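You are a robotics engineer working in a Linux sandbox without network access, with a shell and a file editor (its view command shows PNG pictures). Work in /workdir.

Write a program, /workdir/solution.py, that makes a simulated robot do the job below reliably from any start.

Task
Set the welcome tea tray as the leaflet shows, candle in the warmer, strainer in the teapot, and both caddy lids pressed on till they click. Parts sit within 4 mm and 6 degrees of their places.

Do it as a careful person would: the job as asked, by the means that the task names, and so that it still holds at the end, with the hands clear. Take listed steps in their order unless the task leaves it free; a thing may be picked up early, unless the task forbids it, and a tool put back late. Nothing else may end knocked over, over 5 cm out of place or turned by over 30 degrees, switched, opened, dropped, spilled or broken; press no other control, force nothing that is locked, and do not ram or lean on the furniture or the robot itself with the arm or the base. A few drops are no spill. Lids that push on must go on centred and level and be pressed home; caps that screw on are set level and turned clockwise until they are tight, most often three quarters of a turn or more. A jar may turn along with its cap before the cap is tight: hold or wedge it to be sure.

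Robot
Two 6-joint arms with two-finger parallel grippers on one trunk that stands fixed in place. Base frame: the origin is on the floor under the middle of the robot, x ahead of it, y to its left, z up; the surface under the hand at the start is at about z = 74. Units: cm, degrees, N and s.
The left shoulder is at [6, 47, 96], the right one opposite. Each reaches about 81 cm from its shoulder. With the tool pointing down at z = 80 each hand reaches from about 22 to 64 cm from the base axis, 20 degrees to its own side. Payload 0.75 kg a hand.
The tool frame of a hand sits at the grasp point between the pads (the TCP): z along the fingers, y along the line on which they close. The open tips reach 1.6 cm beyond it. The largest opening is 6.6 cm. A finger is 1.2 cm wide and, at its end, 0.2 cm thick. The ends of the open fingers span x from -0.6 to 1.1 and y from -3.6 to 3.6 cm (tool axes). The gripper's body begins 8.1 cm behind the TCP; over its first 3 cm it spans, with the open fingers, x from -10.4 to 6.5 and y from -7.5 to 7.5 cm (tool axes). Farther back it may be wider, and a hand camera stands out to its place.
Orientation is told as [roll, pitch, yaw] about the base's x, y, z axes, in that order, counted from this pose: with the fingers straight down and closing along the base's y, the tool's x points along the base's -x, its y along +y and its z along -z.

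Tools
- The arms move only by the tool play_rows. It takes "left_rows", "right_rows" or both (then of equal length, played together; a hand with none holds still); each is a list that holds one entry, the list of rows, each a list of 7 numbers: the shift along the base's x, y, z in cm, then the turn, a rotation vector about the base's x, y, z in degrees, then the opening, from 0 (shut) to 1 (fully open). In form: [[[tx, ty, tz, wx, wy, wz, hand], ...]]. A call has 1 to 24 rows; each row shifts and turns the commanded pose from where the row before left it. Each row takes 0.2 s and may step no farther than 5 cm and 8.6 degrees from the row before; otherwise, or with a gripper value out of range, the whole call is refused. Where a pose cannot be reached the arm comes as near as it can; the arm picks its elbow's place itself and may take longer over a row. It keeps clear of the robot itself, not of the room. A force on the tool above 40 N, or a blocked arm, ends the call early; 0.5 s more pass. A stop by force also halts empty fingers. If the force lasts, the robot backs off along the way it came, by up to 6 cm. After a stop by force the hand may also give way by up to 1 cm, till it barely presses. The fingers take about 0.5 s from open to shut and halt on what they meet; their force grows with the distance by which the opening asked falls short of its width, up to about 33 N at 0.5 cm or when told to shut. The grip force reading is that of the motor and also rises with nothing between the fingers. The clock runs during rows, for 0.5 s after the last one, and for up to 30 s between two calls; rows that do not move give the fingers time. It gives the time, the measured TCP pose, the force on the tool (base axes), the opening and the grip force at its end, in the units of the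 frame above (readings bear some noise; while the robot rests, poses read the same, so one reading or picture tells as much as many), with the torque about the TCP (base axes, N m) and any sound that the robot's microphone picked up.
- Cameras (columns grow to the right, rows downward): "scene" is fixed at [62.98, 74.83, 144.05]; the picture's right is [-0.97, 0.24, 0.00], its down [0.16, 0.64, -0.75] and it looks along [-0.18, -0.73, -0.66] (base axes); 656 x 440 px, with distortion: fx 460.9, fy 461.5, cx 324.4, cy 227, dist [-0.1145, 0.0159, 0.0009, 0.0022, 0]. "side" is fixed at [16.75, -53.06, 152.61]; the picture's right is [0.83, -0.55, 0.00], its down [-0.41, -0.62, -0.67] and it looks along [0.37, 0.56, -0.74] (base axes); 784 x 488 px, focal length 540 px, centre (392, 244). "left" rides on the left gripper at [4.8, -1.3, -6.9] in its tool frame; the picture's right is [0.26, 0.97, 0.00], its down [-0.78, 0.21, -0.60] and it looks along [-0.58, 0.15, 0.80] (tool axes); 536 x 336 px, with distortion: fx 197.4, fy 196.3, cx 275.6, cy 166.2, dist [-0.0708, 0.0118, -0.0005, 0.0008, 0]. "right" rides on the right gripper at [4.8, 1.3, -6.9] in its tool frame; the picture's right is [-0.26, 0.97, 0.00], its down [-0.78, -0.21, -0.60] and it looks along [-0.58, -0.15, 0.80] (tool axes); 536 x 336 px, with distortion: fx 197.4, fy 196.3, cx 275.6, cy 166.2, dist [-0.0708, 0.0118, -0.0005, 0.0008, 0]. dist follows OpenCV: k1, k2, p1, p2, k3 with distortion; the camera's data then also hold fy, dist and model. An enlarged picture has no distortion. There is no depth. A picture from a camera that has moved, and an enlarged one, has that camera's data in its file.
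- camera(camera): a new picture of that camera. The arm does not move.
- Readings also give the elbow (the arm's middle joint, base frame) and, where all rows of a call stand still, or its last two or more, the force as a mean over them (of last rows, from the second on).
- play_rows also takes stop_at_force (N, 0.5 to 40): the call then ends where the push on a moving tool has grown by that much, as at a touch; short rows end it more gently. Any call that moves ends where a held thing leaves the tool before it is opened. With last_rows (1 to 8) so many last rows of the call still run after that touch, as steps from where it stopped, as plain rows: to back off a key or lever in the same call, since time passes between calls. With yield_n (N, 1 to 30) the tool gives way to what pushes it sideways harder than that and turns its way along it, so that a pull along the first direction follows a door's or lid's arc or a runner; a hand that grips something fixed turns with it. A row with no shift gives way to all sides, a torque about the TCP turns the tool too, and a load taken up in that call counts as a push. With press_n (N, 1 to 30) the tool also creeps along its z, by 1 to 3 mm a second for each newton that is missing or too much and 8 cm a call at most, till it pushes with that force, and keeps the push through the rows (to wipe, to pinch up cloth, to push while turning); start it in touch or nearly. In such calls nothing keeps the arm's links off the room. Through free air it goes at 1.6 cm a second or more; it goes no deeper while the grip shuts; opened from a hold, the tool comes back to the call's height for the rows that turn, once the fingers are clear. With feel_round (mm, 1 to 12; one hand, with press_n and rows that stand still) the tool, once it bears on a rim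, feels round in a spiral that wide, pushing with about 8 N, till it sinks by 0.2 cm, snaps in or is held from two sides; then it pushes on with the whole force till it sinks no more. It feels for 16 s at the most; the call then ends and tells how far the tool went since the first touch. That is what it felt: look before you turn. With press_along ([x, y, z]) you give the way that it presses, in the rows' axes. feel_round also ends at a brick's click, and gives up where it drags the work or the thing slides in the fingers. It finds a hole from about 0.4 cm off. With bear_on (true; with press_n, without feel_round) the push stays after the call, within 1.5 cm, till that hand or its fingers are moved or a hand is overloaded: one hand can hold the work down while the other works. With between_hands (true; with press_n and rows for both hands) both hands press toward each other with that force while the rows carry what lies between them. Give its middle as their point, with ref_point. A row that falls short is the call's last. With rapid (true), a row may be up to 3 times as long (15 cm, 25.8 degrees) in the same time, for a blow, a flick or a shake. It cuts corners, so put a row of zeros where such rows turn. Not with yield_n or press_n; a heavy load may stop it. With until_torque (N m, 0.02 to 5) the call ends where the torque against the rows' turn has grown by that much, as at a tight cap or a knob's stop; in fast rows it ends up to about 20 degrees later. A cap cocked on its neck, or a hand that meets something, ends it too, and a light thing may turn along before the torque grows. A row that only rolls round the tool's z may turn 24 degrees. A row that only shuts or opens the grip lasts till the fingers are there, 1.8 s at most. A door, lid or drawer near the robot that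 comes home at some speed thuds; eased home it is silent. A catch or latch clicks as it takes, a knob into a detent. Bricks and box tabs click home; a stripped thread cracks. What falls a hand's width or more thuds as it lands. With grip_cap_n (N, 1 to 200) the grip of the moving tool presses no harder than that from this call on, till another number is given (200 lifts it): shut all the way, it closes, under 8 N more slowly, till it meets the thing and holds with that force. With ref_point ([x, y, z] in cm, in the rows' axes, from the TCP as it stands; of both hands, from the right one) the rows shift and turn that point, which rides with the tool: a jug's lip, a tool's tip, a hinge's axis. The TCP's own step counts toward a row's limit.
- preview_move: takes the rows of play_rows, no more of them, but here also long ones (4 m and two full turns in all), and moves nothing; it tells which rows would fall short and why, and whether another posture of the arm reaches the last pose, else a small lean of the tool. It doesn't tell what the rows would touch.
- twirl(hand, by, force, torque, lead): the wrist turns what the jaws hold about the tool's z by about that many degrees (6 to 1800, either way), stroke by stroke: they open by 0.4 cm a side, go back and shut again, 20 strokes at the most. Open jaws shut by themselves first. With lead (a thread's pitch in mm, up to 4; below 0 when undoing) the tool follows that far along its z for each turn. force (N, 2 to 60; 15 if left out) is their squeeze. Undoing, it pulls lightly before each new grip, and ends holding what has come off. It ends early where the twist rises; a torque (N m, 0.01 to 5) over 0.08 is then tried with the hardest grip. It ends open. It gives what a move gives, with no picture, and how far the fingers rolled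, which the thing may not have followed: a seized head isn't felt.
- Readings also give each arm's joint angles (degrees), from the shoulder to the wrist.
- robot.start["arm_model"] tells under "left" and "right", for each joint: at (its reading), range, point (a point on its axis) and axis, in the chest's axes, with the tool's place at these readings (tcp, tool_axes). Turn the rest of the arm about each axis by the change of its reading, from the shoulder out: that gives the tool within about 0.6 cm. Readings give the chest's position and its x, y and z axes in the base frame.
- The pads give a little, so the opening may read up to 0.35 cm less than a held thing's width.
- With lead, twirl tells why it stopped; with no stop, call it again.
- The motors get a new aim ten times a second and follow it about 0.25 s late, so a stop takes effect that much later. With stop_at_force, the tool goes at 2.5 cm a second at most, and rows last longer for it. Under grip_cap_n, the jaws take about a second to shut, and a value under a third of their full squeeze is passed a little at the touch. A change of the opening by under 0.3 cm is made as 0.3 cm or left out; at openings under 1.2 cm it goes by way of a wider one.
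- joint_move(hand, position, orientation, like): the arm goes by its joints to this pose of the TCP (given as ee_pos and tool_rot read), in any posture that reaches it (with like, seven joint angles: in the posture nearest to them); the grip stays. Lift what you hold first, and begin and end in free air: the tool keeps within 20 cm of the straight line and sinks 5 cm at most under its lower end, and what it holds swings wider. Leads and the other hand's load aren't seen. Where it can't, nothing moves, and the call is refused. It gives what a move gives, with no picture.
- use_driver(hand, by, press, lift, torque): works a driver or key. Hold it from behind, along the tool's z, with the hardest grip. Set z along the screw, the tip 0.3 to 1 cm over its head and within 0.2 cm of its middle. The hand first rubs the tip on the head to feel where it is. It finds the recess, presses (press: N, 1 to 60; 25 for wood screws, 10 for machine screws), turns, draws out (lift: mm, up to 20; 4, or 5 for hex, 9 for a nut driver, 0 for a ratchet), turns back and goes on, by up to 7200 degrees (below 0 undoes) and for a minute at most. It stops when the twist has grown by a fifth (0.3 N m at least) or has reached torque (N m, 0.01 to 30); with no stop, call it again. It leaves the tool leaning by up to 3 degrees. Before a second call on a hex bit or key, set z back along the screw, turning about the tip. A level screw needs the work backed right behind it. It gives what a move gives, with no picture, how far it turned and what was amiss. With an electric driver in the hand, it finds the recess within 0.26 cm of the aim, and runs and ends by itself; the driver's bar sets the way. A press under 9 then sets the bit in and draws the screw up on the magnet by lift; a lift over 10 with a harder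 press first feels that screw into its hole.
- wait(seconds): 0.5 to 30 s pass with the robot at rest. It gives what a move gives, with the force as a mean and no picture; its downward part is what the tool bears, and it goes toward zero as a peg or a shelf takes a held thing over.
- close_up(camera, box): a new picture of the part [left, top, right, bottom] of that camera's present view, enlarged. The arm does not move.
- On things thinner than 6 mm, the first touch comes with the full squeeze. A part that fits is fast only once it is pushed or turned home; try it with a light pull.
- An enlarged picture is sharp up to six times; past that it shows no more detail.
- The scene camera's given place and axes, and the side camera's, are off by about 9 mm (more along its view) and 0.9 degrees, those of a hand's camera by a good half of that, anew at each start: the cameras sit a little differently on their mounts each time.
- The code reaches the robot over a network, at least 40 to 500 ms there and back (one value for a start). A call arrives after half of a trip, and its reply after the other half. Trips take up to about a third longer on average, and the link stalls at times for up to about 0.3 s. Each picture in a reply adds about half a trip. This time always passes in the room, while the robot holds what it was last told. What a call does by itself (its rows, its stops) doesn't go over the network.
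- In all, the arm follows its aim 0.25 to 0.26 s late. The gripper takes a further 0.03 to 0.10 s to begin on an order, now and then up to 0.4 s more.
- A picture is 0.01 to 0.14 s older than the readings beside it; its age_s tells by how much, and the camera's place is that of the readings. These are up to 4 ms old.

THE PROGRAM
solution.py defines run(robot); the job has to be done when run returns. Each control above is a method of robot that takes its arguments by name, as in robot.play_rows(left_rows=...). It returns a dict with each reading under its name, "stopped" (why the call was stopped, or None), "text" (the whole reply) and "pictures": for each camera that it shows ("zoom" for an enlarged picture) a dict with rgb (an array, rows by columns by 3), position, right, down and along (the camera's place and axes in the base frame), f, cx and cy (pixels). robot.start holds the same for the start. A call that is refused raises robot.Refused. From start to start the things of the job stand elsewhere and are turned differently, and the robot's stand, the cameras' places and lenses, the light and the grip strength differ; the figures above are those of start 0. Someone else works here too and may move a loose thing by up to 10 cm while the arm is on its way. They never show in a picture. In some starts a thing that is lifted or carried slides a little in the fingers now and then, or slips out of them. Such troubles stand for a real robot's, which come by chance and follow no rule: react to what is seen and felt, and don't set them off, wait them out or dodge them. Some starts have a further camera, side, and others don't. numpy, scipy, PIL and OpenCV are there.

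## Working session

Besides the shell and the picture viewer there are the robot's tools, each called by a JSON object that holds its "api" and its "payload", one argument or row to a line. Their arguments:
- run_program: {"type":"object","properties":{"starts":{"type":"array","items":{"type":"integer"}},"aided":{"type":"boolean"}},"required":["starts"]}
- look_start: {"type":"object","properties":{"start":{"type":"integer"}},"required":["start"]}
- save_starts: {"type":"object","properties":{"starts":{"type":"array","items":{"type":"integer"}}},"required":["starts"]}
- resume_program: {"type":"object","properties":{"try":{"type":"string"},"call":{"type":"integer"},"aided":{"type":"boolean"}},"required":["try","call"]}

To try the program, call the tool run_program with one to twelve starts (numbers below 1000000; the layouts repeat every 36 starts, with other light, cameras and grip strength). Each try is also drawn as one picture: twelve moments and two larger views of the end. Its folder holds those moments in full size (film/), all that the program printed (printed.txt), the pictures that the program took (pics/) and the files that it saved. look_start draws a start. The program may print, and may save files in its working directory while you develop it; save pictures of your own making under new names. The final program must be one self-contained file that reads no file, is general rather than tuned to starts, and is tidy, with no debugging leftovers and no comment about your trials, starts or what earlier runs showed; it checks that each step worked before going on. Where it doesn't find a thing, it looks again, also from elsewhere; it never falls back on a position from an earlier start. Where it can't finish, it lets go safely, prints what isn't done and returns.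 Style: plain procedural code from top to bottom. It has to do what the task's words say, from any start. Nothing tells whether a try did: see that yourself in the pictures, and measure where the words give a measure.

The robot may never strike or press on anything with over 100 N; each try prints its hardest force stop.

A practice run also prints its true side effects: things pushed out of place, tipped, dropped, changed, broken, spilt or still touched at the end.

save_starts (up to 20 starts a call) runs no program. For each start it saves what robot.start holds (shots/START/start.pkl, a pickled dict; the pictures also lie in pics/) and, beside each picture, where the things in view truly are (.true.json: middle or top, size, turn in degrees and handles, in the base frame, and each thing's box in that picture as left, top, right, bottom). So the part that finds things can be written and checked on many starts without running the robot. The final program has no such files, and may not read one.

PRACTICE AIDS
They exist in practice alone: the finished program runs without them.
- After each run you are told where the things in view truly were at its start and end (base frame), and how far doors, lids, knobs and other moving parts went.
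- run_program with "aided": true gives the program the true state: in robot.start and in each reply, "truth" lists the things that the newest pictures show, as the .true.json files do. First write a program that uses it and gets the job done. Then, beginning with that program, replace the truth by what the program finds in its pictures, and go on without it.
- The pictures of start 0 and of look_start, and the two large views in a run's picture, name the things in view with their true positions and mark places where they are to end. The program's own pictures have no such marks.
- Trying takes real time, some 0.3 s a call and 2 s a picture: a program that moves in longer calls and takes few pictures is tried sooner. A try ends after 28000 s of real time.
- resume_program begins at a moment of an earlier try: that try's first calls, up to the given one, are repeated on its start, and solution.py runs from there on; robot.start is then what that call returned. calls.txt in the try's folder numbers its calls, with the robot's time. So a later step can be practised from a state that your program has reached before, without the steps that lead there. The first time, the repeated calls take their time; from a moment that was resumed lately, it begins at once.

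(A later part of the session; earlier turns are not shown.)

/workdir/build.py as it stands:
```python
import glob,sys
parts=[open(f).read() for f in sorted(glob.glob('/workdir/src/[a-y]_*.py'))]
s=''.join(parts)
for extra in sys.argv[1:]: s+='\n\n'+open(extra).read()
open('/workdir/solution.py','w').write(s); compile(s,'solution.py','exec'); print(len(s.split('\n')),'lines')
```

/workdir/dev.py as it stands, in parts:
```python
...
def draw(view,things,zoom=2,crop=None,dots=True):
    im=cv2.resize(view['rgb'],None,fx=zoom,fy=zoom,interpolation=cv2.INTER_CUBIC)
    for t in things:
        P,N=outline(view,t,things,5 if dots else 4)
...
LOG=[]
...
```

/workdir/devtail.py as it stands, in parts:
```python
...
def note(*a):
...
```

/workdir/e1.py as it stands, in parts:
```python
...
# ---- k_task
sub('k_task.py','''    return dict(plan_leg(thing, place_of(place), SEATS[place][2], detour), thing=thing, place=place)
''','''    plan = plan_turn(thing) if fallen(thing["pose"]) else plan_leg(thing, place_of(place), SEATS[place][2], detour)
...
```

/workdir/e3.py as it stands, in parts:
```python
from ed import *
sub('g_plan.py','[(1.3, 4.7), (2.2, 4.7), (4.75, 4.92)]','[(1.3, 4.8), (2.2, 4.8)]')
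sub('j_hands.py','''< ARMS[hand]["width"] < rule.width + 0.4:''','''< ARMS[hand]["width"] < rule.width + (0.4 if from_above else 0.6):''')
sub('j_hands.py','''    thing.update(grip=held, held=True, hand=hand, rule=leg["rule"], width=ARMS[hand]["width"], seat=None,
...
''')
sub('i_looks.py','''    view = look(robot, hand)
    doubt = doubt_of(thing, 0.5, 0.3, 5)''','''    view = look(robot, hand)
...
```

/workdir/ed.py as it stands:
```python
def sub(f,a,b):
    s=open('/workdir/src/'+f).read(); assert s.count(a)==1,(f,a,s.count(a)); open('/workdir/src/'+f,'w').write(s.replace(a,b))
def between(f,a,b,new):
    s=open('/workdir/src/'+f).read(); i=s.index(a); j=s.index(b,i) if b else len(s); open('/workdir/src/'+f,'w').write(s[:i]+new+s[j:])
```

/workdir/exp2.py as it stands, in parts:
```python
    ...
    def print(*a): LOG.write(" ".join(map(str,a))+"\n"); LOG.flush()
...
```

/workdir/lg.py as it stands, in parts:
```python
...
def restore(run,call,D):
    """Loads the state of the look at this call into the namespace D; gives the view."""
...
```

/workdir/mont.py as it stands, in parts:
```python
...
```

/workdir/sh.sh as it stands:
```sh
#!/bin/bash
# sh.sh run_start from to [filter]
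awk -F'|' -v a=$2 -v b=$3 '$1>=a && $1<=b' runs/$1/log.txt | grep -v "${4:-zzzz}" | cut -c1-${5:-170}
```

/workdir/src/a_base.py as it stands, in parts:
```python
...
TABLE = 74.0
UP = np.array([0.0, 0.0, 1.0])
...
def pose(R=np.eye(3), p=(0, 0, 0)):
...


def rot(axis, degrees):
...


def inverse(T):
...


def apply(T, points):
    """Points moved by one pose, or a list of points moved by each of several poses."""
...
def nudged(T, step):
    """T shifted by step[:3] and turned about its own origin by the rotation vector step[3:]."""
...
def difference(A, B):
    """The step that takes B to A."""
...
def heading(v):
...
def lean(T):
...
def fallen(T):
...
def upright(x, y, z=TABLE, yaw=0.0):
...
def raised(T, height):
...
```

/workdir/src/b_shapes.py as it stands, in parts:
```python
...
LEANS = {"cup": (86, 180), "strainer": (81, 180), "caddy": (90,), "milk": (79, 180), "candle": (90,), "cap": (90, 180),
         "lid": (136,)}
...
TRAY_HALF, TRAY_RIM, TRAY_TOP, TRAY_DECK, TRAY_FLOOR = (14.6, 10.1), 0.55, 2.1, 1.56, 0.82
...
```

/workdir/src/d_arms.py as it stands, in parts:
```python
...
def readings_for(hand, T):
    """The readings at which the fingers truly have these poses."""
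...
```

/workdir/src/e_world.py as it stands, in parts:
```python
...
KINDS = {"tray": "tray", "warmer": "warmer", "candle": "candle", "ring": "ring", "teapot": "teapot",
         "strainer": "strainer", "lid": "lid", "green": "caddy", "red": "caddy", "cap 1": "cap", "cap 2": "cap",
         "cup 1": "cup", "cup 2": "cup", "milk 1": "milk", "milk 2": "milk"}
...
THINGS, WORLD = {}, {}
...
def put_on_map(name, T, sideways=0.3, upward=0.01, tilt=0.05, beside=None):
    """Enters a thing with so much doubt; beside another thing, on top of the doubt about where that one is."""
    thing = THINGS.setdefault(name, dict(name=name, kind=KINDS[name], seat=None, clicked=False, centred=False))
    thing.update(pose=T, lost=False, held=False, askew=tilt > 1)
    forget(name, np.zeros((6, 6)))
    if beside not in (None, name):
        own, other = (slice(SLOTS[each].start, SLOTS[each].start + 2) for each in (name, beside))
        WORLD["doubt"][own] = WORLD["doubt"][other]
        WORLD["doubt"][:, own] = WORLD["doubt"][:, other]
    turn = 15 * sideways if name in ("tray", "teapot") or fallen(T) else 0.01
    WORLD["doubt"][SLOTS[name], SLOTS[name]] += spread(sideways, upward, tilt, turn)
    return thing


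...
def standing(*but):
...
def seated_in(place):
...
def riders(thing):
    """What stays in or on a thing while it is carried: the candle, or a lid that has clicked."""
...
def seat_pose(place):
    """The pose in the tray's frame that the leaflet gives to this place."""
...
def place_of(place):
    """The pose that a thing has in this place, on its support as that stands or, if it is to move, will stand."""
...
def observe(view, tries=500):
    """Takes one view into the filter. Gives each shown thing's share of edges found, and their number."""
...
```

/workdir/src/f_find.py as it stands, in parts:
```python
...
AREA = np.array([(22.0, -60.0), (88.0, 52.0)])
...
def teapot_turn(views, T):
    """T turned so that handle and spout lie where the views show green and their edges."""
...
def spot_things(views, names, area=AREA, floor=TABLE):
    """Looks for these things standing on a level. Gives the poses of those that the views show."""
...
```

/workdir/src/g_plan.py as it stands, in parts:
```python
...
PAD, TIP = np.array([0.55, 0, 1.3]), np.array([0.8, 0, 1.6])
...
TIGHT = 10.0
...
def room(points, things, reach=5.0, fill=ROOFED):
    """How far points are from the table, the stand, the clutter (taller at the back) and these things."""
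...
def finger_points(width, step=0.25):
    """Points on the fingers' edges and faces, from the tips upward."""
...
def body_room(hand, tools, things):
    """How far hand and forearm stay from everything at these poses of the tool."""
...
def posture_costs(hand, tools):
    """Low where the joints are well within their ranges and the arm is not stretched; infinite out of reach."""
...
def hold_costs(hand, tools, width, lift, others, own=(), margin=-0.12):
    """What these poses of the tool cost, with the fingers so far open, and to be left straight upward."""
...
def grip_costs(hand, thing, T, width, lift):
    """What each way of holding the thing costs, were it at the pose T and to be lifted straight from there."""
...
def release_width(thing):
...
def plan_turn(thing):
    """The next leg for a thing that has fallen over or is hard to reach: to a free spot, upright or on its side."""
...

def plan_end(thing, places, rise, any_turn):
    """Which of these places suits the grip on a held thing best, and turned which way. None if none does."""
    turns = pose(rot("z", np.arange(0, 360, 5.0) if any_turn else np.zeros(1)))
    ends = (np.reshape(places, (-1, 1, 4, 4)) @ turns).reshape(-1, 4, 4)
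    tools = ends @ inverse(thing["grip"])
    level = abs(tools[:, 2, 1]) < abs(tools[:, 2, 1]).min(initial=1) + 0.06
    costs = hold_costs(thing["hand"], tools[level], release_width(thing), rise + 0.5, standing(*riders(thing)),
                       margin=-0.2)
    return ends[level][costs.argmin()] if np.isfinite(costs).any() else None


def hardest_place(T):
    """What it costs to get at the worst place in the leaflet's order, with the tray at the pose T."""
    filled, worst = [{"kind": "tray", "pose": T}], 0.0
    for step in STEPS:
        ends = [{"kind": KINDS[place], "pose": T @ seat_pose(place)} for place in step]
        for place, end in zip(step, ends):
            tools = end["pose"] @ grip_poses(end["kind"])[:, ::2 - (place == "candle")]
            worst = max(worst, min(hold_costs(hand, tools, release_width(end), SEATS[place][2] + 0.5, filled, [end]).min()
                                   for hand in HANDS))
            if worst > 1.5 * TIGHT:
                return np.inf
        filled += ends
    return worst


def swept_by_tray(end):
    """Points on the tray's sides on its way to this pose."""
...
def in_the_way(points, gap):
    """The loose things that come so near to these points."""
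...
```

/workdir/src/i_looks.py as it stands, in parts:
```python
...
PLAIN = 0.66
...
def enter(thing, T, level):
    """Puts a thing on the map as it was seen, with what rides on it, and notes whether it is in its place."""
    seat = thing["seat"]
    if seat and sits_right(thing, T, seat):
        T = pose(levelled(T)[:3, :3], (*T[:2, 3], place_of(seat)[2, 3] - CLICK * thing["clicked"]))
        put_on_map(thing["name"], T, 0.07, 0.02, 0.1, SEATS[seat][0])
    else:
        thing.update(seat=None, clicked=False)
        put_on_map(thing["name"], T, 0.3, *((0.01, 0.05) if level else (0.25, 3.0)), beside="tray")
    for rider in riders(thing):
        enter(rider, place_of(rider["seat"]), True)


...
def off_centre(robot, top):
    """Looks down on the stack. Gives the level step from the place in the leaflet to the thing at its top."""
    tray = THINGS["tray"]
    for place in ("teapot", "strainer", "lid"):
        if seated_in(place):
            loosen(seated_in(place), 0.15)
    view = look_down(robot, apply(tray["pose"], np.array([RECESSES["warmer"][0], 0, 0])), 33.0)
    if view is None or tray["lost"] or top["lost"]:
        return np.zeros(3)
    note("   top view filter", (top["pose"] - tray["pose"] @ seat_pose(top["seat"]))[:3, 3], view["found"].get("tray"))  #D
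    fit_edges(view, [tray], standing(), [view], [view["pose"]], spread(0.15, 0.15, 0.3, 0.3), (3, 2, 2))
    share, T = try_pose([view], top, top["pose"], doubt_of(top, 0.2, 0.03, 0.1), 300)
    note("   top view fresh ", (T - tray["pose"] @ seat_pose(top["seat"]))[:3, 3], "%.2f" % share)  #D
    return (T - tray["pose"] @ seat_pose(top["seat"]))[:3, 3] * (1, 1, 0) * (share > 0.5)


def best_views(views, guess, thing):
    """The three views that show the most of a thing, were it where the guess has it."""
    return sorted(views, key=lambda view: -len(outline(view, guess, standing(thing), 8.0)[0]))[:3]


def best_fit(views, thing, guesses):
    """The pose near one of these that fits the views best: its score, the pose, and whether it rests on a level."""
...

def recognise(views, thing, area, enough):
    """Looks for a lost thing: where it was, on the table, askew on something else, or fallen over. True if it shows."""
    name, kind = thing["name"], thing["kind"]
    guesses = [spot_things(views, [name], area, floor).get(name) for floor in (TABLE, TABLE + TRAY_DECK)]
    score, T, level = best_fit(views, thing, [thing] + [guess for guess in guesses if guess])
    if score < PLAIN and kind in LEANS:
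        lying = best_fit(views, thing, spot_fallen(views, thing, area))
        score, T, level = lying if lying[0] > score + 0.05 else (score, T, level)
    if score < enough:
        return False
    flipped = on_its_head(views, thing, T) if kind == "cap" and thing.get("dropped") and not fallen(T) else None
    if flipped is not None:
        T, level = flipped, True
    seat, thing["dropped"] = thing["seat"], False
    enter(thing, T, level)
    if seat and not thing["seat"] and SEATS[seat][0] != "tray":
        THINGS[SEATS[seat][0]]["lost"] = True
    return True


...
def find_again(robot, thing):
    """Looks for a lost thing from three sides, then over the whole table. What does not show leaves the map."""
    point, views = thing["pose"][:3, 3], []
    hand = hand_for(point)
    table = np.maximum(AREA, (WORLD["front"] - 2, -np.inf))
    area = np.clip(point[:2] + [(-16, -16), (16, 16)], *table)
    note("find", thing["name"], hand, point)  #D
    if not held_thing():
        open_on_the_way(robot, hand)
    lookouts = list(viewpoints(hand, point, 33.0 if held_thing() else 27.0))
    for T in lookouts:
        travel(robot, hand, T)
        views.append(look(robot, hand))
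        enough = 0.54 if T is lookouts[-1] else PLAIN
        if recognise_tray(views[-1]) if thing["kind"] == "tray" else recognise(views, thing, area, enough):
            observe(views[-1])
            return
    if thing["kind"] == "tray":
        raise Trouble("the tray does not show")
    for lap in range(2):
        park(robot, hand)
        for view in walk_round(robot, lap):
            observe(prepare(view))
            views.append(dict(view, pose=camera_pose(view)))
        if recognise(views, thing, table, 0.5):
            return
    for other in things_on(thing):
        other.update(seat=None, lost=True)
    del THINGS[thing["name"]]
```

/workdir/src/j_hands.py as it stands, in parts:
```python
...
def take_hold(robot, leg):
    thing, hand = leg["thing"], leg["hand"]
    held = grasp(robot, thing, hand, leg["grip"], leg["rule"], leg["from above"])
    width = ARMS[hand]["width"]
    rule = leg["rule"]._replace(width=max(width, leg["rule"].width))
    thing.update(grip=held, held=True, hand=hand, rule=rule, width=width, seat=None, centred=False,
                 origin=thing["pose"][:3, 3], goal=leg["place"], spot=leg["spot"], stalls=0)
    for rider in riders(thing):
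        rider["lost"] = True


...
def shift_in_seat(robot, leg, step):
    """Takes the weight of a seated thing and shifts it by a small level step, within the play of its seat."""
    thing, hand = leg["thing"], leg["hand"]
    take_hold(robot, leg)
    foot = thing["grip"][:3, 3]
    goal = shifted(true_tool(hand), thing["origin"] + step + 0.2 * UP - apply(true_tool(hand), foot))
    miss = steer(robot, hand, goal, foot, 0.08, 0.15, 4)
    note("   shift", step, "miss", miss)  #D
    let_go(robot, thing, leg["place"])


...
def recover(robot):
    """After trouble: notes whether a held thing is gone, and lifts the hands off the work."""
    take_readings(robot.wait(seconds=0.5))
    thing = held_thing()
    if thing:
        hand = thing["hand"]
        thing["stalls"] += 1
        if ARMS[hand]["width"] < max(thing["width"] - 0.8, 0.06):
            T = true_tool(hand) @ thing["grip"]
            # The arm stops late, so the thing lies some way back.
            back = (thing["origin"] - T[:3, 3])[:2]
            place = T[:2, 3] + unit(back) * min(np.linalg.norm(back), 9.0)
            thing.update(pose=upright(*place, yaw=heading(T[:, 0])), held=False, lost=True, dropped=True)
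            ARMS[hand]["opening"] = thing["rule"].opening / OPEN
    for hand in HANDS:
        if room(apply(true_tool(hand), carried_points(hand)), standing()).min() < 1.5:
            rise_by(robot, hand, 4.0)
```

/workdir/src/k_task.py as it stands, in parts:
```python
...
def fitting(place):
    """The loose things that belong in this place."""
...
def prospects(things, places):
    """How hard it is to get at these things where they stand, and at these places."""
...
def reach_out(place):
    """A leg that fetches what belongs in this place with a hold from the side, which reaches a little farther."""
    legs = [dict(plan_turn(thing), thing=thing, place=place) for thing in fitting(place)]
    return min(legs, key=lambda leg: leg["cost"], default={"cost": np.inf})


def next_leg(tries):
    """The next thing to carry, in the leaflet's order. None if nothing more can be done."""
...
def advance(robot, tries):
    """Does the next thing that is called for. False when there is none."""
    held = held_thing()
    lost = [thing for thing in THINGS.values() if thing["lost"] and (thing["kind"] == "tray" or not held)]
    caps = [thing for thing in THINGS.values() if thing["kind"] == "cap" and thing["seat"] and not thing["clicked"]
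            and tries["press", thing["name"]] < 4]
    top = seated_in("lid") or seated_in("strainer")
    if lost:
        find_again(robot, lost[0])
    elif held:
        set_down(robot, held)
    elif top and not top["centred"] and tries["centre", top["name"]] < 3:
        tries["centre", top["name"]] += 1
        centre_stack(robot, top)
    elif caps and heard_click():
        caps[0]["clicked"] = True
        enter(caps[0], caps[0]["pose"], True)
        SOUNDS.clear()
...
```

```bash
cd /workdir; grep -n "candle\|warmer\|TROUBLE\|sprang\|in hand\|grip miss\|tray to\|slid" runs/019_start191/log.txt | cut -c1-160 | head -90
```

```text
1:30|tray to [-1.91  1.10  0.00  0.00  0.00  0.00] [] []
5:40|   grip miss [ 0.16 -0.12  0.21] width 0.58
6:44|   slid [-1.78  1.27  0.05 -0.42  0.02  0.43] of [-1.91  1.07  0.02 -0.19  0.06 -0.04]
9:48|warmer -> warmer left cost 2.2 tilt 15 spot False
12:56|   grip miss [-0.03  0.06 -0.01] width 0.39
13:57|  set down warmer warmer [60.31 12.15 74.79] lean 0
14:59|   in hand 0.85 [-0.45  0.01 -0.01 -0.11 -0.79  2.59]
15:61|   in hand 0.85 [ 0.00 -0.01 -0.01  0.05  0.05  0.02]
17:67|   in hand 0.87 [-0.04  0.04 -0.03 -0.57  0.00  0.31]
19:68|   sprang [ 0.16 -0.07  0.13] 5
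21:70|   seat warmer lost False
22:70|candle -> candle left cost 6.8 tilt 15 spot False
25:77|   grip miss [-0.10 -0.01 -0.08] width 3.67
26:78|  set down candle None [37.00 11.50 74.00] lean 0
27:80|   in hand 0.80 [-0.13  0.03  0.01 -0.24 -0.95  0.03]
29:83|   in hand 0.79 [-0.01  0.02  0.01 -0.35 -0.05  0.04]
31:84|   sprang [ 0.12 -0.09  0.19] 5
34:86|candle -> candle left cost 7.7 tilt 15 spot False
37:92|   grip miss [-0.12 -0.08 -0.02] width 3.67
38:93|  set down candle None [37.00 11.50 74.00] lean 0
39:95|   in hand 0.79 [-0.12  0.02 -0.09 -0.04  0.27 -0.00]
41:98|   in hand 0.82 [-0.01  0.02  0.03 -0.49 -0.29  0.08]
43:99|   sprang [ 0.17 -0.00  0.15] 5
46:101|candle -> candle left cost 7.8 tilt 15 spot False
49:107|   grip miss [-0.05 -0.20 -0.03] width 3.66
50:108|  set down candle None [37.00 11.50 74.00] lean 0
51:110|   in hand 0.80 [ 0.17  0.03  0.00 -0.39  0.65  0.17]
53:113|   in hand 0.80 [-0.01  0.02 -0.02 -0.36 -0.54  0.15]
55:114|   sprang [0.08 0.17 0.23] 5
58:116|candle -> candle left cost 7.7 tilt 15 spot False
61:122|   grip miss [ 0.03 -0.02 -0.03] width 3.67
62:123|  set down candle None [37.00 11.50 74.00] lean 0
63:125|   in hand 0.80 [-0.01  0.03 -0.01 -0.71  0.18  0.19]
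65:128|   in hand 0.77 [-0.01  0.00 -0.00  0.13 -0.19 -0.03]
67:129|   sprang [0.27 0.04 0.20] 5
70:131|warmer -> warmer left cost 6.9 tilt 15 spot True
73:140|   grip miss [-0.09  0.05 -0.05] width 0.32
74:141|  set down warmer None [38.50 22.00 74.00] lean 0
75:143|   in hand 0.74 [-0.34 -0.04  0.14  0.62 -0.07  2.21]
77:146|   in hand 0.74 [ 0.00  0.03 -0.00 -0.32  0.00 -0.05]
79:147|   sprang [-0.12 -0.02  0.04] 5
82:149|candle -> candle left cost 2.3 tilt 6 spot False
85:155|   grip miss [-0.05 -0.10 -0.02] width 3.67
86:156|  set down candle candle [38.56 21.94 74.45] lean 0
87:158|   in hand 0.89 [ 0.06  0.02 -0.03  0.30  1.27 -0.01]
88:160|   in hand 0.87 [-0.01  0.00 -0.01  0.25 -0.40 -0.01]
90:162|   in hand 0.76 [-0.13 -0.01  0.12  0.19 -4.48 -0.02]
93:166|   in hand 0.80 [ 0.11 -0.00 -0.10  0.25  3.31 -0.01]
96:170|   in hand 0.77 [-0.10 -0.01  0.05  0.83 -4.60  0.01]
98:171|  set down candle candle [38.63 21.91 74.46] lean 0
99:173|   in hand 0.85 [-0.01 -0.02 -0.07 -0.28 -2.94 -0.15]
100:175|   in hand 0.78 [ 0.01  0.01 -0.01 -0.27  0.37  0.01]
102:177|   in hand 0.78 [-0.11 -0.00  0.05  0.64 -4.10  0.12]
105:178|   sprang [-0.02  0.03  0.01] 0
108:180|   seat candle lost False
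109:180|tray to [-0.15 -0.19  0.05 -0.11  0.05  7.60] [] []
119:188|   grip miss [0.15 0.01 0.16] width 0.58
124:192|   slid [-0.58 -0.66 -0.04  0.04  0.16  7.13] of [-0.10 -0.25  0.05 -0.15 -0.00  7.50]
130:196|warmer -> warmer left cost 1.9 tilt 12 spot False
137:202|   grip miss [-0.04 -0.05 -0.01] width 0.31
139:203|  set down warmer warmer [58.73 11.79 74.79] lean 0
141:205|   in hand 0.77 [-0.18 -0.01  0.02  0.15  0.12  1.13]
143:207|   in hand 0.79 [ 0.00 -0.00  0.00  0.03  0.03  0.00]
150:213|   in hand 0.77 [ 0.01  0.01 -0.06 -0.47  0.01 -0.02]
159:220|   in hand 0.73 [-0.03  0.03  0.07  0.31 -0.12  0.05]
162:221|   sprang [-0.04  0.10  0.03] 5
165:223|   seat warmer lost False
174:230|   grip miss [ 0.14 -0.12  0.14] width 0.26
178:233|   in hand 0.80 [-0.53  0.01  0.04  1.15 -0.84  2.83]
180:235|   in hand 0.77 [-0.01  0.00 -0.00 -0.03 -0.18  0.02]
189:242|   in hand 0.73 [ 0.03 -0.00 -0.02 -0.17  0.25 -0.09]
192:243|   sprang [-0.03  0.02  0.11] 5
205:253|   grip miss [-0.03  0.01 -0.05] width 5.85
210:257|   in hand 0.77 [ 0.20 -0.03 -0.01  0.40  0.06 -0.30]
212:259|   in hand 0.78 [-0.00  0.01  0.01  0.02 -0.01  0.18]
221:266|   in hand 0.81 [ 0.03 -0.00 -0.03 -0.20  0.34 -0.29]
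224:267|   sprang [-0.09 -0.29 -0.06] 5
238:278|   grip miss [ 0.15 -0.14  0.13] width 4.74
242:281|   in hand 0.74 [ 0.14 -0.01 -0.09  0.72  0.78 -0.12]
244:283|   in hand 0.71 [-0.00  0.05 -0.00 -0.50  0.00  0.21]
253:290|   in hand 0.77 [ 0.02 -0.02 -0.03  0.30  0.30 -0.11]
256:291|   sprang [0.20 0.02 0.04] 5
269:301|   grip miss [ 0.19 -0.02  0.08] width 4.74
276:306|   sprang [-0.04 -0.01  0.02] 5
290:316|   grip miss [ 0.07 -0.02 -0.05] width 1.46
294:319|   in hand 0.81 [-0.17  0.03 -0.14 -0.05  0.04  0.09]
296:321|   in hand 0.79 [ 0.00 -0.01 -0.01  0.10 -0.05 -0.05]
302:326|   in hand 0.74 [ 0.01  0.00 -0.00  0.01  0.36 -0.01]
305:327|   sprang [-0.11  0.03  0.00] 5
321:340|   grip miss [ 0.04 -0.06  0.03] width 1.46
```

```bash
cd /workdir; export OMP_NUM_THREADS=1 OPENBLAS_NUM_THREADS=1; cat > t_191.py <<'E'
from dev import *
import dev; from lg import *
D=vars(dev)
for call in (80,95,110,125):
    v=restore('019_start191',call,D); t=THINGS['candle']; hand=t['hand']
    ends=place_of('candle')@pose(rot('z',np.arange(0,360,5.)))
    tools=ends@inverse(t['grip'])
    pc=(posture_costs(hand,tools)+posture_costs(hand,raised(tools,.9)))/2
    ok=np.isfinite(pc)
    pts=finger_points(release_width(t))
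    f=(room(apply(tools,pts),standing(),1.5)+.15*(pts[:,2]>.8)).min(1); b=body_room(hand,tools,standing())/2-.1
    q=readings_for(hand,tools)
    print(call,'tilt %.1f'%(180-lean(tools[0])),'side',tools[0][2,1],'pad',apply(inverse(t['grip']),PAD),'posture ok',ok.sum(),'min %.1f'%pc.min(),'fingers %.2f'%f.max(),'body %.2f'%b.max(),'elbow max %.1f'%q[:,2].max(), 'sh',q[q[:,2].argmax()])
    t['held']=False
    c=grip_costs(hand,t,place_of('candle'),4.28,.9); print('   plan',c.min(2)[0][:10])
E
python3 t_191.py
```

```text
80 tilt 14.4 side -0.006284588624693822 pad [-0.05  0.04  1.27] posture ok 0 min inf fingers 0.06 body 1.40 elbow max 28.4 sh [33.94 69.42 28.41 -1.52 67.29 -0.44]
   plan [  inf   inf   inf   inf   inf  6.96 13.78 19.46   inf   inf]
95 tilt 14.6 side -0.005341207992786071 pad [-0.01  0.01  1.33] posture ok 0 min inf fingers 0.14 body 1.40 elbow max 29.2 sh [33.95 69.06 29.16 -1.58 66.66 -0.16]
   plan [  inf   inf   inf   inf   inf  6.69 13.76 19.46   inf   inf]
110 tilt 14.3 side -0.007621103660279846 pad [ 0.09 -0.08  1.31] posture ok 0 min inf fingers 0.14 body 1.40 elbow max 25.0 sh [33.87 71.1  25.04 -1.44 69.08 -0.62]
   plan [  inf   inf   inf   inf   inf  7.14 13.79 19.47   inf   inf]
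125 tilt 14.1 side 0.001969230471556118 pad [ 0.03 -0.02  1.32] posture ok 0 min inf fingers 0.17 body 1.40 elbow max 25.4 sh [34.03 70.83 25.44 -1.95 69.11 -0.7 ]
   plan [  inf   inf   inf   inf   inf  6.9  13.78 19.46   inf   inf]
```

```bash
cd /workdir; grep -n ">> stopped\|>> .*force" runs/019_start191/log.txt runs/019_start197/log.txt | cut -c1-260; ./sh.sh 019_start191 174 180; cat runs/019_start191/printed.txt | tail -8
```

```text
runs/019_start191/log.txt:104:178|      >> stopped in row 1 (left hand): the force on the tool passed its limit at 40 N (the readings are from after the stop); the commanded pose is now the measured one ['stops so far: 1, the hardest at 40 N', 'stopped in row 
runs/019_start197/log.txt:231:378|      >> stopped in row 5 (right hand): the force on the tool passed its limit at 40 N (the readings are from after the stop); the commanded pose is now the measured one ['heard: snap', 'stops so far: 1, the hardest at 40 N', 
175|   in hand 0.78 [ 0.01  0.01 -0.01 -0.27  0.37  0.01]
176|   lower from [0.02 0.07 1.05] to -0.15 left [0.04 0.15 0.06]
177|   in hand 0.78 [-0.11 -0.00  0.05  0.64 -4.10  0.12]
177|   down? [-0.02  0.02 -0.00] highest 0.07 lean 2.5
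178|      >> stopped in row 1 (left hand): the force on the tool passed its limit at 40 N (the readings are from after the stop); the commanded pose is now the measured o
178|   sprang [-0.02  0.03  0.01] 0
179|      >> None ['stops so far: 1, the hardest at 40 N']
180|   let go level 0.72 [-0.05  0.03 -0.05] askew 0.75 [ 0.03  0.02 -0.22] lean 2.6 turn 0.0
180|   seat candle lost False
180|tray to [-0.15 -0.19  0.05 -0.11  0.05  7.60] [] []
180|pinch left [-12.00  -9.82] tilt 3.0 cost 4.6 twist 9.6
The tray is set.
```

```bash
cd /workdir; cp -r src old/src_019; cat > p1.py <<'E'
from ed import *
# recognition of dropped things
between('i_looks.py','def recognise(views, thing, area, enough):','    if score < PLAIN and kind in LEANS:','''def likely_places(views, thing, area):
    """Guesses at a lost thing: where it was, where its circles show and, after a drop, both ends of its way."""
    spotted = [spot_things(views, [thing["name"]], area, floor).get(thing["name"]) for floor in (TABLE, TABLE + TRAY_DECK)]
    poses = [thing["origin"]] + [place_of(thing["goal"])] * (not seated_in(thing["goal"])) if thing["dropped"] else []
    if thing["kind"] == "teapot":
        poses = [teapot_turn(views, T) for T in poses + [thing["pose"]]]
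    return [thing] + [guess for guess in spotted if guess] + [dict(thing, pose=T) for T in poses]


def recognise(views, thing, area, enough):
    """Looks for a lost thing, standing, askew or fallen over. True if it shows."""
    kind = thing["kind"]
    score, T, level = best_fit(views, thing, likely_places(views, thing, area))
''')
sub('i_looks.py','thing.get("dropped") and not fallen(T)','thing["dropped"] and not fallen(T)')
sub('e_world.py','''    thing = THINGS.setdefault(name, dict(name=name, kind=KINDS[name], seat=None, clicked=False, centred=False))
    thing.update(pose=T, lost=False, held=False, askew=tilt > 1)''','''    thing = THINGS.setdefault(name, dict(name=name, kind=KINDS[name], seat=None, clicked=False, centred=False))
    thing.update(pose=T, lost=False, held=False, dropped=False, askew=tilt > 1)''')
sub('i_looks.py','''    seat, thing["dropped"] = thing["seat"], False
''','''    seat = thing["seat"]
''')
sub('j_hands.py','origin=thing["pose"][:3, 3], goal','origin=thing["pose"], goal')
sub('j_hands.py','thing["origin"] + step + 0.2 * UP','thing["origin"][:3, 3] + step + 0.2 * UP')
sub('j_hands.py','back = (thing["origin"] - T[:3, 3])[:2]','back = (thing["origin"] - T)[:2, 3]')
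sub('i_looks.py','''over the whole table. What does not show leaves the map."""''','''over the whole table. False if it does not show."""''')
sub('i_looks.py','''            observe(views[-1])
            return
''','''            observe(views[-1])
            return True
''')
between('i_looks.py','''        if recognise(views, thing, table, 0.5):''',None,'''        if recognise(views, thing, table, 0.5):
            return True
    print(f"The {thing['name']} does not show any more.")
    thing["seat"] = None
    return False
''')
sub('k_task.py','''        find_again(robot, lost[0])
    elif held:''','''        return find_again(robot, max(lost, key=lambda thing: thing["dropped"]))
    if held:''')
# reach_out only for what cannot be had from above
sub('k_task.py','''    legs = [dict(plan_turn(thing), thing=thing, place=place) for thing in fitting(place)]
''','''    legs = [dict(plan_turn(thing), thing=thing, place=place) for thing in fitting(place)
            if np.isinf(prospects([thing], [])[0])]
''')
# the top view uses the filter
between('i_looks.py','''    note("   top view filter"''','''def best_views''','''    miss = (top["pose"] - tray["pose"] @ seat_pose(top["seat"]))[:3, 3] * (1, 1, 0)
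    note("   top view", miss, view["found"].get("tray"), view["found"].get(top["name"]))  #D
    return miss


''')
# a slant at the end of a carry
between('g_plan.py','def plan_end(','def hardest_place','''def plan_end(thing, places, rise, any_turn):
    """Which of these places suits the grip on a held thing best, and turned which way. None if none does."""
    turns = pose(rot("z", np.arange(0, 360, 5.0) if any_turn else np.zeros(1)))
    for slant in (0, 2, -2):
        lean_over = nudged(np.eye(4), np.r_[0, 0, 0, slant * thing["grip"][1, :3]])
        ends = (np.reshape(places, (-1, 1, 4, 4)) @ turns).reshape(-1, 4, 4) @ lean_over
        tools = ends @ inverse(thing["grip"])
        level = abs(tools[:, 2, 1]) < abs(tools[:, 2, 1]).min(initial=1) + 0.06
        costs = hold_costs(thing["hand"], tools[level], release_width(thing), rise + 0.5, standing(*riders(thing)),
                           margin=-0.2)
        if np.isfinite(costs).any():
            return ends[level][costs.argmin()]
    return None


''')
E
python3 p1.py; grep -n "^def off_centre" -A16 src/i_looks.py; grep -n '"dropped"\|dropped=' src/*.py
```

```text
130:def off_centre(robot, top):
131-    """Looks down on the stack. Gives the level step from the place in the leaflet to the thing at its top."""
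132-    tray = THINGS["tray"]
133-    for place in ("teapot", "strainer", "lid"):
134-        if seated_in(place):
135-            loosen(seated_in(place), 0.15)
136-    view = look_down(robot, apply(tray["pose"], np.array([RECESSES["warmer"][0], 0, 0])), 33.0)
137-    if view is None or tray["lost"] or top["lost"]:
138-        return np.zeros(3)
139-    miss = (top["pose"] - tray["pose"] @ seat_pose(top["seat"]))[:3, 3] * (1, 1, 0)
140-    note("   top view", miss, view["found"].get("tray"), view["found"].get(top["name"]))  #D
141-    return miss
142-
143-
144-def best_views(views, guess, thing):
145-    """The three views that show the most of a thing, were it where the guess has it."""
146-    return sorted(views, key=lambda view: -len(outline(view, guess, standing(thing), 8.0)[0]))[:3]
src/e_world.py:35:    thing.update(pose=T, lost=False, held=False, dropped=False, askew=tilt > 1)
src/i_looks.py:179:    poses = [thing["origin"]] + [place_of(thing["goal"])] * (not seated_in(thing["goal"])) if thing["dropped"] else []
src/i_looks.py:194:    flipped = on_its_head(views, thing, T) if kind == "cap" and thing["dropped"] and not fallen(T) else None
src/j_hands.py:229:            thing.update(pose=upright(*place, yaw=heading(T[:, 0])), held=False, lost=True, dropped=True)
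src/k_task.py:180:        return find_again(robot, max(lost, key=lambda thing: thing["dropped"]))
```

```bash
cd /workdir; export OMP_NUM_THREADS=1 OPENBLAS_NUM_THREADS=1; python3 - <<'E'
from ed import *
sub('k_task.py','key=lambda thing: thing["dropped"]))','key=lambda thing: (thing["kind"] == "tray", thing["dropped"])))')
E
cat > t_199.py <<'E'
from dev import *
import dev; from lg import *
D=vars(dev)
v=restore('019_start199',239,D); t=THINGS['teapot']
for o in THINGS.values(): o.setdefault('dropped',False)
t['origin']=upright(*t['origin'])
print({n:o['lost'] for n,o in THINGS.items() if o['lost']}, v['found'])
t0=time.process_time(); print(recognise([v],t,np.clip(t['pose'][:2,3]+[(-16,-16),(16,16)],*AREA),PLAIN),t['pose'][:3,3],heading(t['pose'][:,0]),lean(t['pose']),t['askew'],time.process_time()-t0); print('\n'.join(LOG)); LOG.clear()
draw(v,[t],2).save('pics/a.png')
print(observe(v)); print(t['pose'][:3,3],heading(t['pose'][:,0]),lean(t['pose']))
leg=next_leg(collections.Counter()); print(leg['thing']['name'],leg['place'],leg['cost'],leg['hand'],leg['spot'])
E
python3 t_199.py
```

```text
{'teapot': True} {'tray': (0.7710581421852112, 241), 'candle': (0.48752737045288086, 8), 'ring': (0.31360310316085815, 188), 'milk 1': (0.5027740597724915, 21), 'cup 1': (0.848893940448761, 63), 'milk 2': (0.49324488639831543, 19), 'warmer': (0.7123900651931763, 45), 'cap 2': (0.8216981291770935, 65), 'green': (0.9201894402503967, 50), 'red': (0.816073477268219, 56)}
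True [ 59.24 -12.47  79.09] 11.825624421910094 0.9544336788787761 True 0.5745450200000002
[recognise level 0.29 [ 51.42 -13.22  74.  ] lean 0 False]
[recognise askew 0.46 [ 51.02 -12.98  75.24] lean 20]
[recognise level 0.11 [ 41.18 -13.92  74.06] lean 0 False]
[recognise askew 0.18 [ 41.72 -13.51  73.95] lean 19]
[recognise askew 0.76 [ 59.24 -12.47  79.09] lean 1]
[recognise level 0.29 [ 51.04 -13.2   74.  ] lean 0 False]
[recognise askew 0.46 [ 50.82 -13.34  74.02] lean 25]
{'tray': (0.838043212890625, 219), 'ring': (0.6621596813201904, 33), 'cup 1': (0.8493813872337341, 63), 'teapot': (0.8352750539779663, 95), 'warmer': (0.8399243950843811, 36), 'cap 2': (0.8358402252197266, 65), 'green': (0.9202183485031128, 50), 'red': (0.8292984366416931, 56)}
[ 59.23 -12.48  79.08] 11.806880672005029 0.8900261804134666
teapot teapot 2.249355289853523 right None
```

View /workdir/pics/a.png

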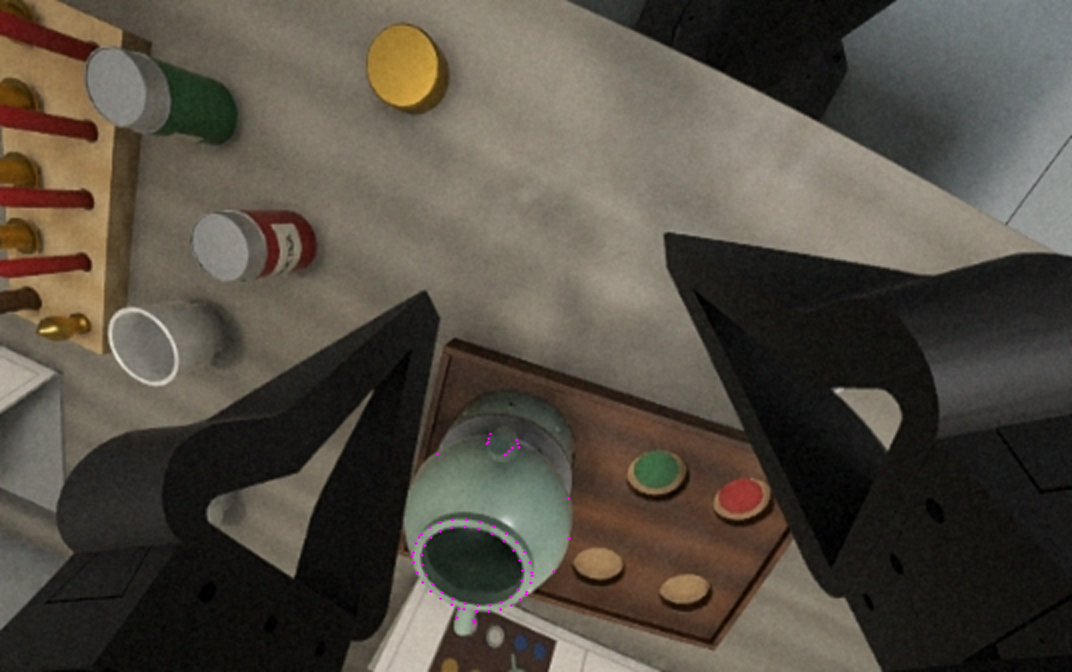

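```bash
cd /workdir; export OMP_NUM_THREADS=1 OPENBLAS_NUM_THREADS=1; python3 - <<'E'
from ed import *
between('g_plan.py','def plan_tray():','def plan_pinch','''def tray_slides(lengths):
    """Poses so far from the tray's first one, toward the robot, to which it can slide; the easiest first."""
    options = []
    for shift in {tuple(rot("z", bearing) @ (length, 0, 0)) for length in lengths for bearing in range(90, 271, 30)}:
        for turn in range(-24, 25, 8):
            end = nudged(WORLD["tray home"], np.r_[shift, 0, 0, turn])
            points, step = swept_by_tray(end), difference(end, THINGS["tray"]["pose"])
            effort, hindering = np.linalg.norm(step[:3]) + abs(step[5]) / 3, in_the_way(points, 0.8)
            free = room(points[points[:, 2] > TABLE + 2], []).min() > 0.5
            if effort > 1 and free and not any(thing.get("stuck") for thing in hindering):
                options.append((effort + 3 * len(hindering), end))
    return [end for _, end in sorted(options, key=lambda option: option[0])]


def plan_tray():
    """A pose close to the tray's first one from which all places can be filled in order. None if it is to stay."""
    T, home = THINGS["tray"]["pose"], WORLD["tray home"]
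    best = (hardest_place(T), home if np.linalg.norm((T - home)[:3, 3]) > 4.8 else None)
    if best[0] < TIGHT:
        return None
    for lengths in ((0, 2.2, 4.0), (6.5, 9.0)):
        for end in tray_slides(lengths):
            cost = hardest_place(end)
            if cost < 0.6 * TIGHT:
                return end
            best = (cost + 3, end) if cost + 3 < best[0] else best
        if np.isfinite(best[0]):
            break
    return best[1]


''')
E
time python3 t_job.py 19 35 11 7
```

```text
19 42s worst 10 [tray to [ -5.63   3.25   0.     0.     0.   -24.  ] ['strainer'] [('strainer', np.float64(5.765668569929631))]] strainer~:L15/6 [tray to [ -5.63   3.25   0.     0.     0.   -24.  ] [] []] [pinch right [-4.    9.82] tilt 12.0 cost 2.4 twist 0.2] green~:R3/5 red~:R6/5 cup2~:R12/10 cup1~:R45/10  
35 12s worst 9 [tray to [-1.91 -1.1   0.    0.    0.   -8.  ] [] []] [pinch right [-14.32   7.5 ] tilt 0.0 cost 1.4 twist 0.2] candle~:L3/7 cup2~:R21/6  
11 7s worst 7 [tray to [-1.91  1.1   0.    0.    0.    0.  ] [] []] [pinch left [-8.   -9.82] tilt 3.0 cost 2.3 twist 1.8]  
7 8s worst 4   
real	1m8.244s
user	1m5.202s
sys	0m3.755s
```

```bash
cd /workdir; python3 build.py devtail.py
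```

```text
2366 lines
```

{"api": "run_program", "payload": {
  "starts": [235,199]
}}

```text
start 235: the program ran to its end; ended at 659 s after 357 calls; force stops 0; side effects: none; picture: runs/020_start235/film.png
truly, at the start (base frame, cm): welcome tea tray middle [61.2, -4.3, 75.0], turned 96.0 degrees; teapot warmer middle [34.8, 25.0, 76.1], turned -1.0 degrees; warmer candle middle [41.9, -18.3, 74.8], turned -75.0 degrees; steel warmer ring middle [46.9, 23.4, 74.8], turned 6.0 degrees; green teapot middle [65.7, 22.3, 77.7], turned 76.0 degrees; tea strainer middle [42.9, 0.8, 76.5], turned 49.0 degrees; teapot lid middle [37.5, 10.1, 75.5], turned 160.0 degrees; white tea cup middle [78.1, -36.5, 76.6], turned -134.0 degrees; white tea cup middle [61.2, -39.2, 76.6], turned 72.0 degrees; milk portion middle [35.6, -13.6, 75.2], turned -78.0 degrees; milk portion middle [53.5, -42.9, 75.2], turned 116.0 degrees; green tea caddy middle [44.9, -41.6, 77.0], turned 63.0 degrees; red tea caddy middle [51.2, -33.7, 77.0], turned 163.0 degrees; caddy lid middle [63.6, -28.4, 74.8], turned -55.0 degrees; caddy lid middle [37.6, -28.3, 74.8], turned -141.0 degrees; leaf sprig middle [39.3, 37.0, 76.4], turned -96.0 degrees
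truly, at the end (base frame, cm): welcome tea tray middle [53.1, -0.6, 75.0], turned 72.0 degrees; teapot warmer middle [47.2, -7.1, 76.7], turned -116.0 degrees; steel warmer ring middle [47.1, -7.1, 79.0], turned -57.0 degrees; green teapot middle [47.6, -7.0, 82.7], turned 11.0 degrees; tea strainer middle [47.0, -7.1, 84.9], turned 55.0 degrees; teapot lid middle [47.1, -7.2, 88.3], turned 146.0 degrees; white tea cup middle [78.1, -36.5, 76.6], turned -134.0 degrees; white tea cup middle [61.2, -39.2, 76.6], turned 72.0 degrees; milk portion middle [35.6, -13.6, 75.2], turned -78.0 degrees; milk portion middle [53.5, -42.9, 75.2], turned 116.0 degrees; green tea caddy middle [49.3, 3.9, 77.6], turned 130.0 degrees; red tea caddy middle [21.1, -2.8, 6.8], turned -26.0 degrees; caddy lid middle [63.6, -28.4, 74.8], turned -55.0 degrees; caddy lid middle [37.6, -28.3, 74.8], turned -141.0 degrees; thin red candle middle [44.3, -49.0, 77.9], turned 90.0 degrees; wooden elephant middle [37.1, -49.5, 76.0], turned -96.0 degrees
the grip on the strainer failed
the left arm was stopped in row 7 (left hand): the held thing left the tool; the commanded pose is now the measured one
The red does not show any more.
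Not done: red in its place, cap 1 in its place, cap 2 in its place, cup 1 in its place, cup 2 in its place, milk 1 in its place, milk 2 in its place, cap 1 clicked, cap 2 clicked

start 199: the program ran to its end; ended at 930 s after 546 calls; force stops 0; side effects: none; picture: runs/020_start199/film.png
truly, at the start (base frame, cm): welcome tea tray middle [61.2, -4.3, 75.0], turned 96.0 degrees; teapot warmer middle [34.8, 25.0, 76.1], turned -1.0 degrees; warmer candle middle [41.9, -18.3, 74.8], turned -75.0 degrees; steel warmer ring middle [46.9, 23.4, 74.8], turned 6.0 degrees; green teapot middle [65.7, 22.3, 77.7], turned 76.0 degrees; tea strainer middle [42.9, 0.8, 76.5], turned 49.0 degrees; teapot lid middle [37.5, 10.1, 75.5], turned 160.0 degrees; white tea cup middle [78.1, -36.5, 76.6], turned -134.0 degrees; white tea cup middle [61.2, -39.2, 76.6], turned 72.0 degrees; milk portion middle [35.6, -13.6, 75.2], turned -78.0 degrees; milk portion middle [53.5, -42.9, 75.2], turned 116.0 degrees; green tea caddy middle [44.9, -41.6, 77.0], turned 63.0 degrees; red tea caddy middle [51.2, -33.7, 77.0], turned 163.0 degrees; caddy lid middle [63.6, -28.4, 74.8], turned -55.0 degrees; caddy lid middle [37.6, -28.3, 74.8], turned -141.0 degrees; leaf sprig middle [39.3, 37.0, 76.4], turned -96.0 degrees
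truly, at the end (base frame, cm): welcome tea tray middle [53.4, -0.9, 75.0], turned 72.0 degrees; teapot warmer middle [47.5, -7.5, 76.7], turned -120.0 degrees; warmer candle middle [47.4, -7.5, 75.8], turned -32.0 degrees; steel warmer ring middle [47.5, -7.5, 79.0], turned -80.0 degrees; green teapot middle [48.0, -7.3, 82.7], turned 12.0 degrees; tea strainer middle [47.6, -7.4, 84.9], turned 31.0 degrees; teapot lid middle [47.6, -7.4, 88.3], turned 147.0 degrees; white tea cup middle [61.4, 6.8, 77.2], turned -172.0 degrees; white tea cup middle [59.0, -0.7, 77.2], turned 82.0 degrees; milk portion middle [55.9, -13.2, 75.9], turned -41.0 degrees; milk portion middle [57.6, -7.8, 75.9], turned -61.0 degrees; green tea caddy middle [49.5, 3.5, 77.6], turned 134.0 degrees; red tea caddy middle [51.7, 10.2, 77.6], turned -140.0 degrees; caddy lid middle [49.5, 3.5, 80.3], turned -52.0 degrees; caddy lid middle [51.7, 10.2, 80.3], turned 1.0 degrees; thin red candle middle [44.3, -49.0, 77.9], turned 90.0 degrees
The tray is set.
```

```bash
cd /workdir; grep -n "TROUBLE\|find\|LOST\| -> \|tray to\|slid\|set down" runs/020_start235/log.txt | cut -c1-170; tail -22 runs/020_start235/log.txt | cut -c1-150
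```

```text
1:30|tray to [ -7.79   4.50   0.00   0.00   0.00 -24.00] ['strainer'] [('strainer', np.float64(5.885115817125289))]
5:37|TROUBLE the grip on the strainer failed
6:39|find strainer left [43.63  0.99 74.00]
56:45|tray to [ -7.83   4.51   0.03  -0.02   0.00 -24.02] ['strainer'] [('strainer', np.float64(5.886487139232763))]
60:52|  set down strainer None [37.00  1.00 74.00] lean 0
68:60|tray to [ -7.81   4.47   0.05   0.01  -0.03 -24.02] [] []
73:74|   slid [ -7.97   4.28  -0.06  -0.07   0.45 -24.47] of [ -7.81   4.48   0.05  -0.00  -0.01 -23.99]
74:76|find tray right [54.05  0.17 74.00]
76:79|warmer -> warmer left cost 3.6 tilt 27 spot False
80:87|  set down warmer warmer [47.84 -7.00 74.80] lean 0
92:111|  set down warmer warmer [47.92 -6.96 74.79] lean 0
102:122|candle -> candle right cost 2.6 tilt 6 spot False
106:130|  set down candle candle [47.79 -6.86 75.14] lean 0
115:142|ring -> ring left cost 3.9 tilt 27 spot False
119:151|  set down ring ring [47.83 -6.87 78.21] lean 0
129:161|teapot -> teapot left cost 3.3 tilt 33 spot False
133:169|  set down teapot teapot [47.86 -6.99 79.10] lean 0
143:183|strainer -> strainer right cost 2.1 tilt 15 spot False
147:194|  set down strainer strainer [47.88 -7.08 82.53] lean 0
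158:210|lid -> lid right cost 2.1 tilt 27 spot False
162:220|  set down lid lid [47.76 -7.02 86.84] lean 0
172:231|green -> green right cost 6.7 tilt 45 spot False
176:241|  set down green green [50.05  3.99 74.74] lean 0
189:261|red -> red right cost 5.4 tilt 15 spot True
193:271|  set down red None [38.50  4.00 74.00] lean 0
202:280|red -> red left cost 1.4 tilt 15 spot False
206:289|  set down red red [52.41 10.69 74.69] lean 0
208:290|TROUBLE the left arm was stopped in row 7 (left hand): the held thing left the tool; the commanded pose is now the measured one
209:291|find red left [42.71  6.50 74.00]
328|   recognise askew 0.39 [58.24 -9.62 76.96] lean 91
328|   recognise askew 0.42 [ 57.25 -14.88  77.61] lean 90
328|   recognise level 0.33 [ 61.74 -58.95  76.18] lean 90 False
328|   recognise askew 0.32 [ 61.78 -59.00  76.28] lean 91
328|   recognise askew 0.40 [ 47.10 -11.72  77.53] lean 97
328|   recognise askew 0.42 [ 44.92 -13.57  77.82] lean 91
357|   recognise level 0.18 [43.33  6.61 74.01] lean 0 False
357|   recognise askew 0.13 [42.35  6.73 74.16] lean 10
357|   recognise level 0.07 [39.06  4.25 73.96] lean 0 False
357|   recognise askew 0.17 [39.94  3.29 74.30] lean 24
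357|   recognise askew 0.51 [52.09 10.98 73.31] lean 10
357|   recognise askew 0.44 [ 46.24 -12.95  78.03] lean 89
357|   recognise askew 0.46 [ 46.00 -10.58  78.27] lean 92
357|   recognise level 0.30 [ 89.40 -20.89  76.20] lean 90 False
357|   recognise askew 0.33 [ 89.47 -19.89  76.49] lean 89
357|   recognise level 0.28 [ 88.62 -51.24  76.18] lean 90 False
357|   recognise askew 0.26 [ 89.17 -50.96  75.81] lean 94
357|   recognise askew 0.42 [ 57.38 -14.10  78.03] lean 92
357|   recognise level 0.43 [ 75.30 -54.21  76.20] lean 90 False
357|   recognise askew 0.42 [ 75.37 -54.43  76.53] lean 86
357|END ['red in its place', 'cap 1 in its place', 'cap 2 in its place', 'cup 1 in its place', 'cup 2 in its place', 'milk 1 in its place', 'milk 2 in
357|real 2029 cpu 166
```

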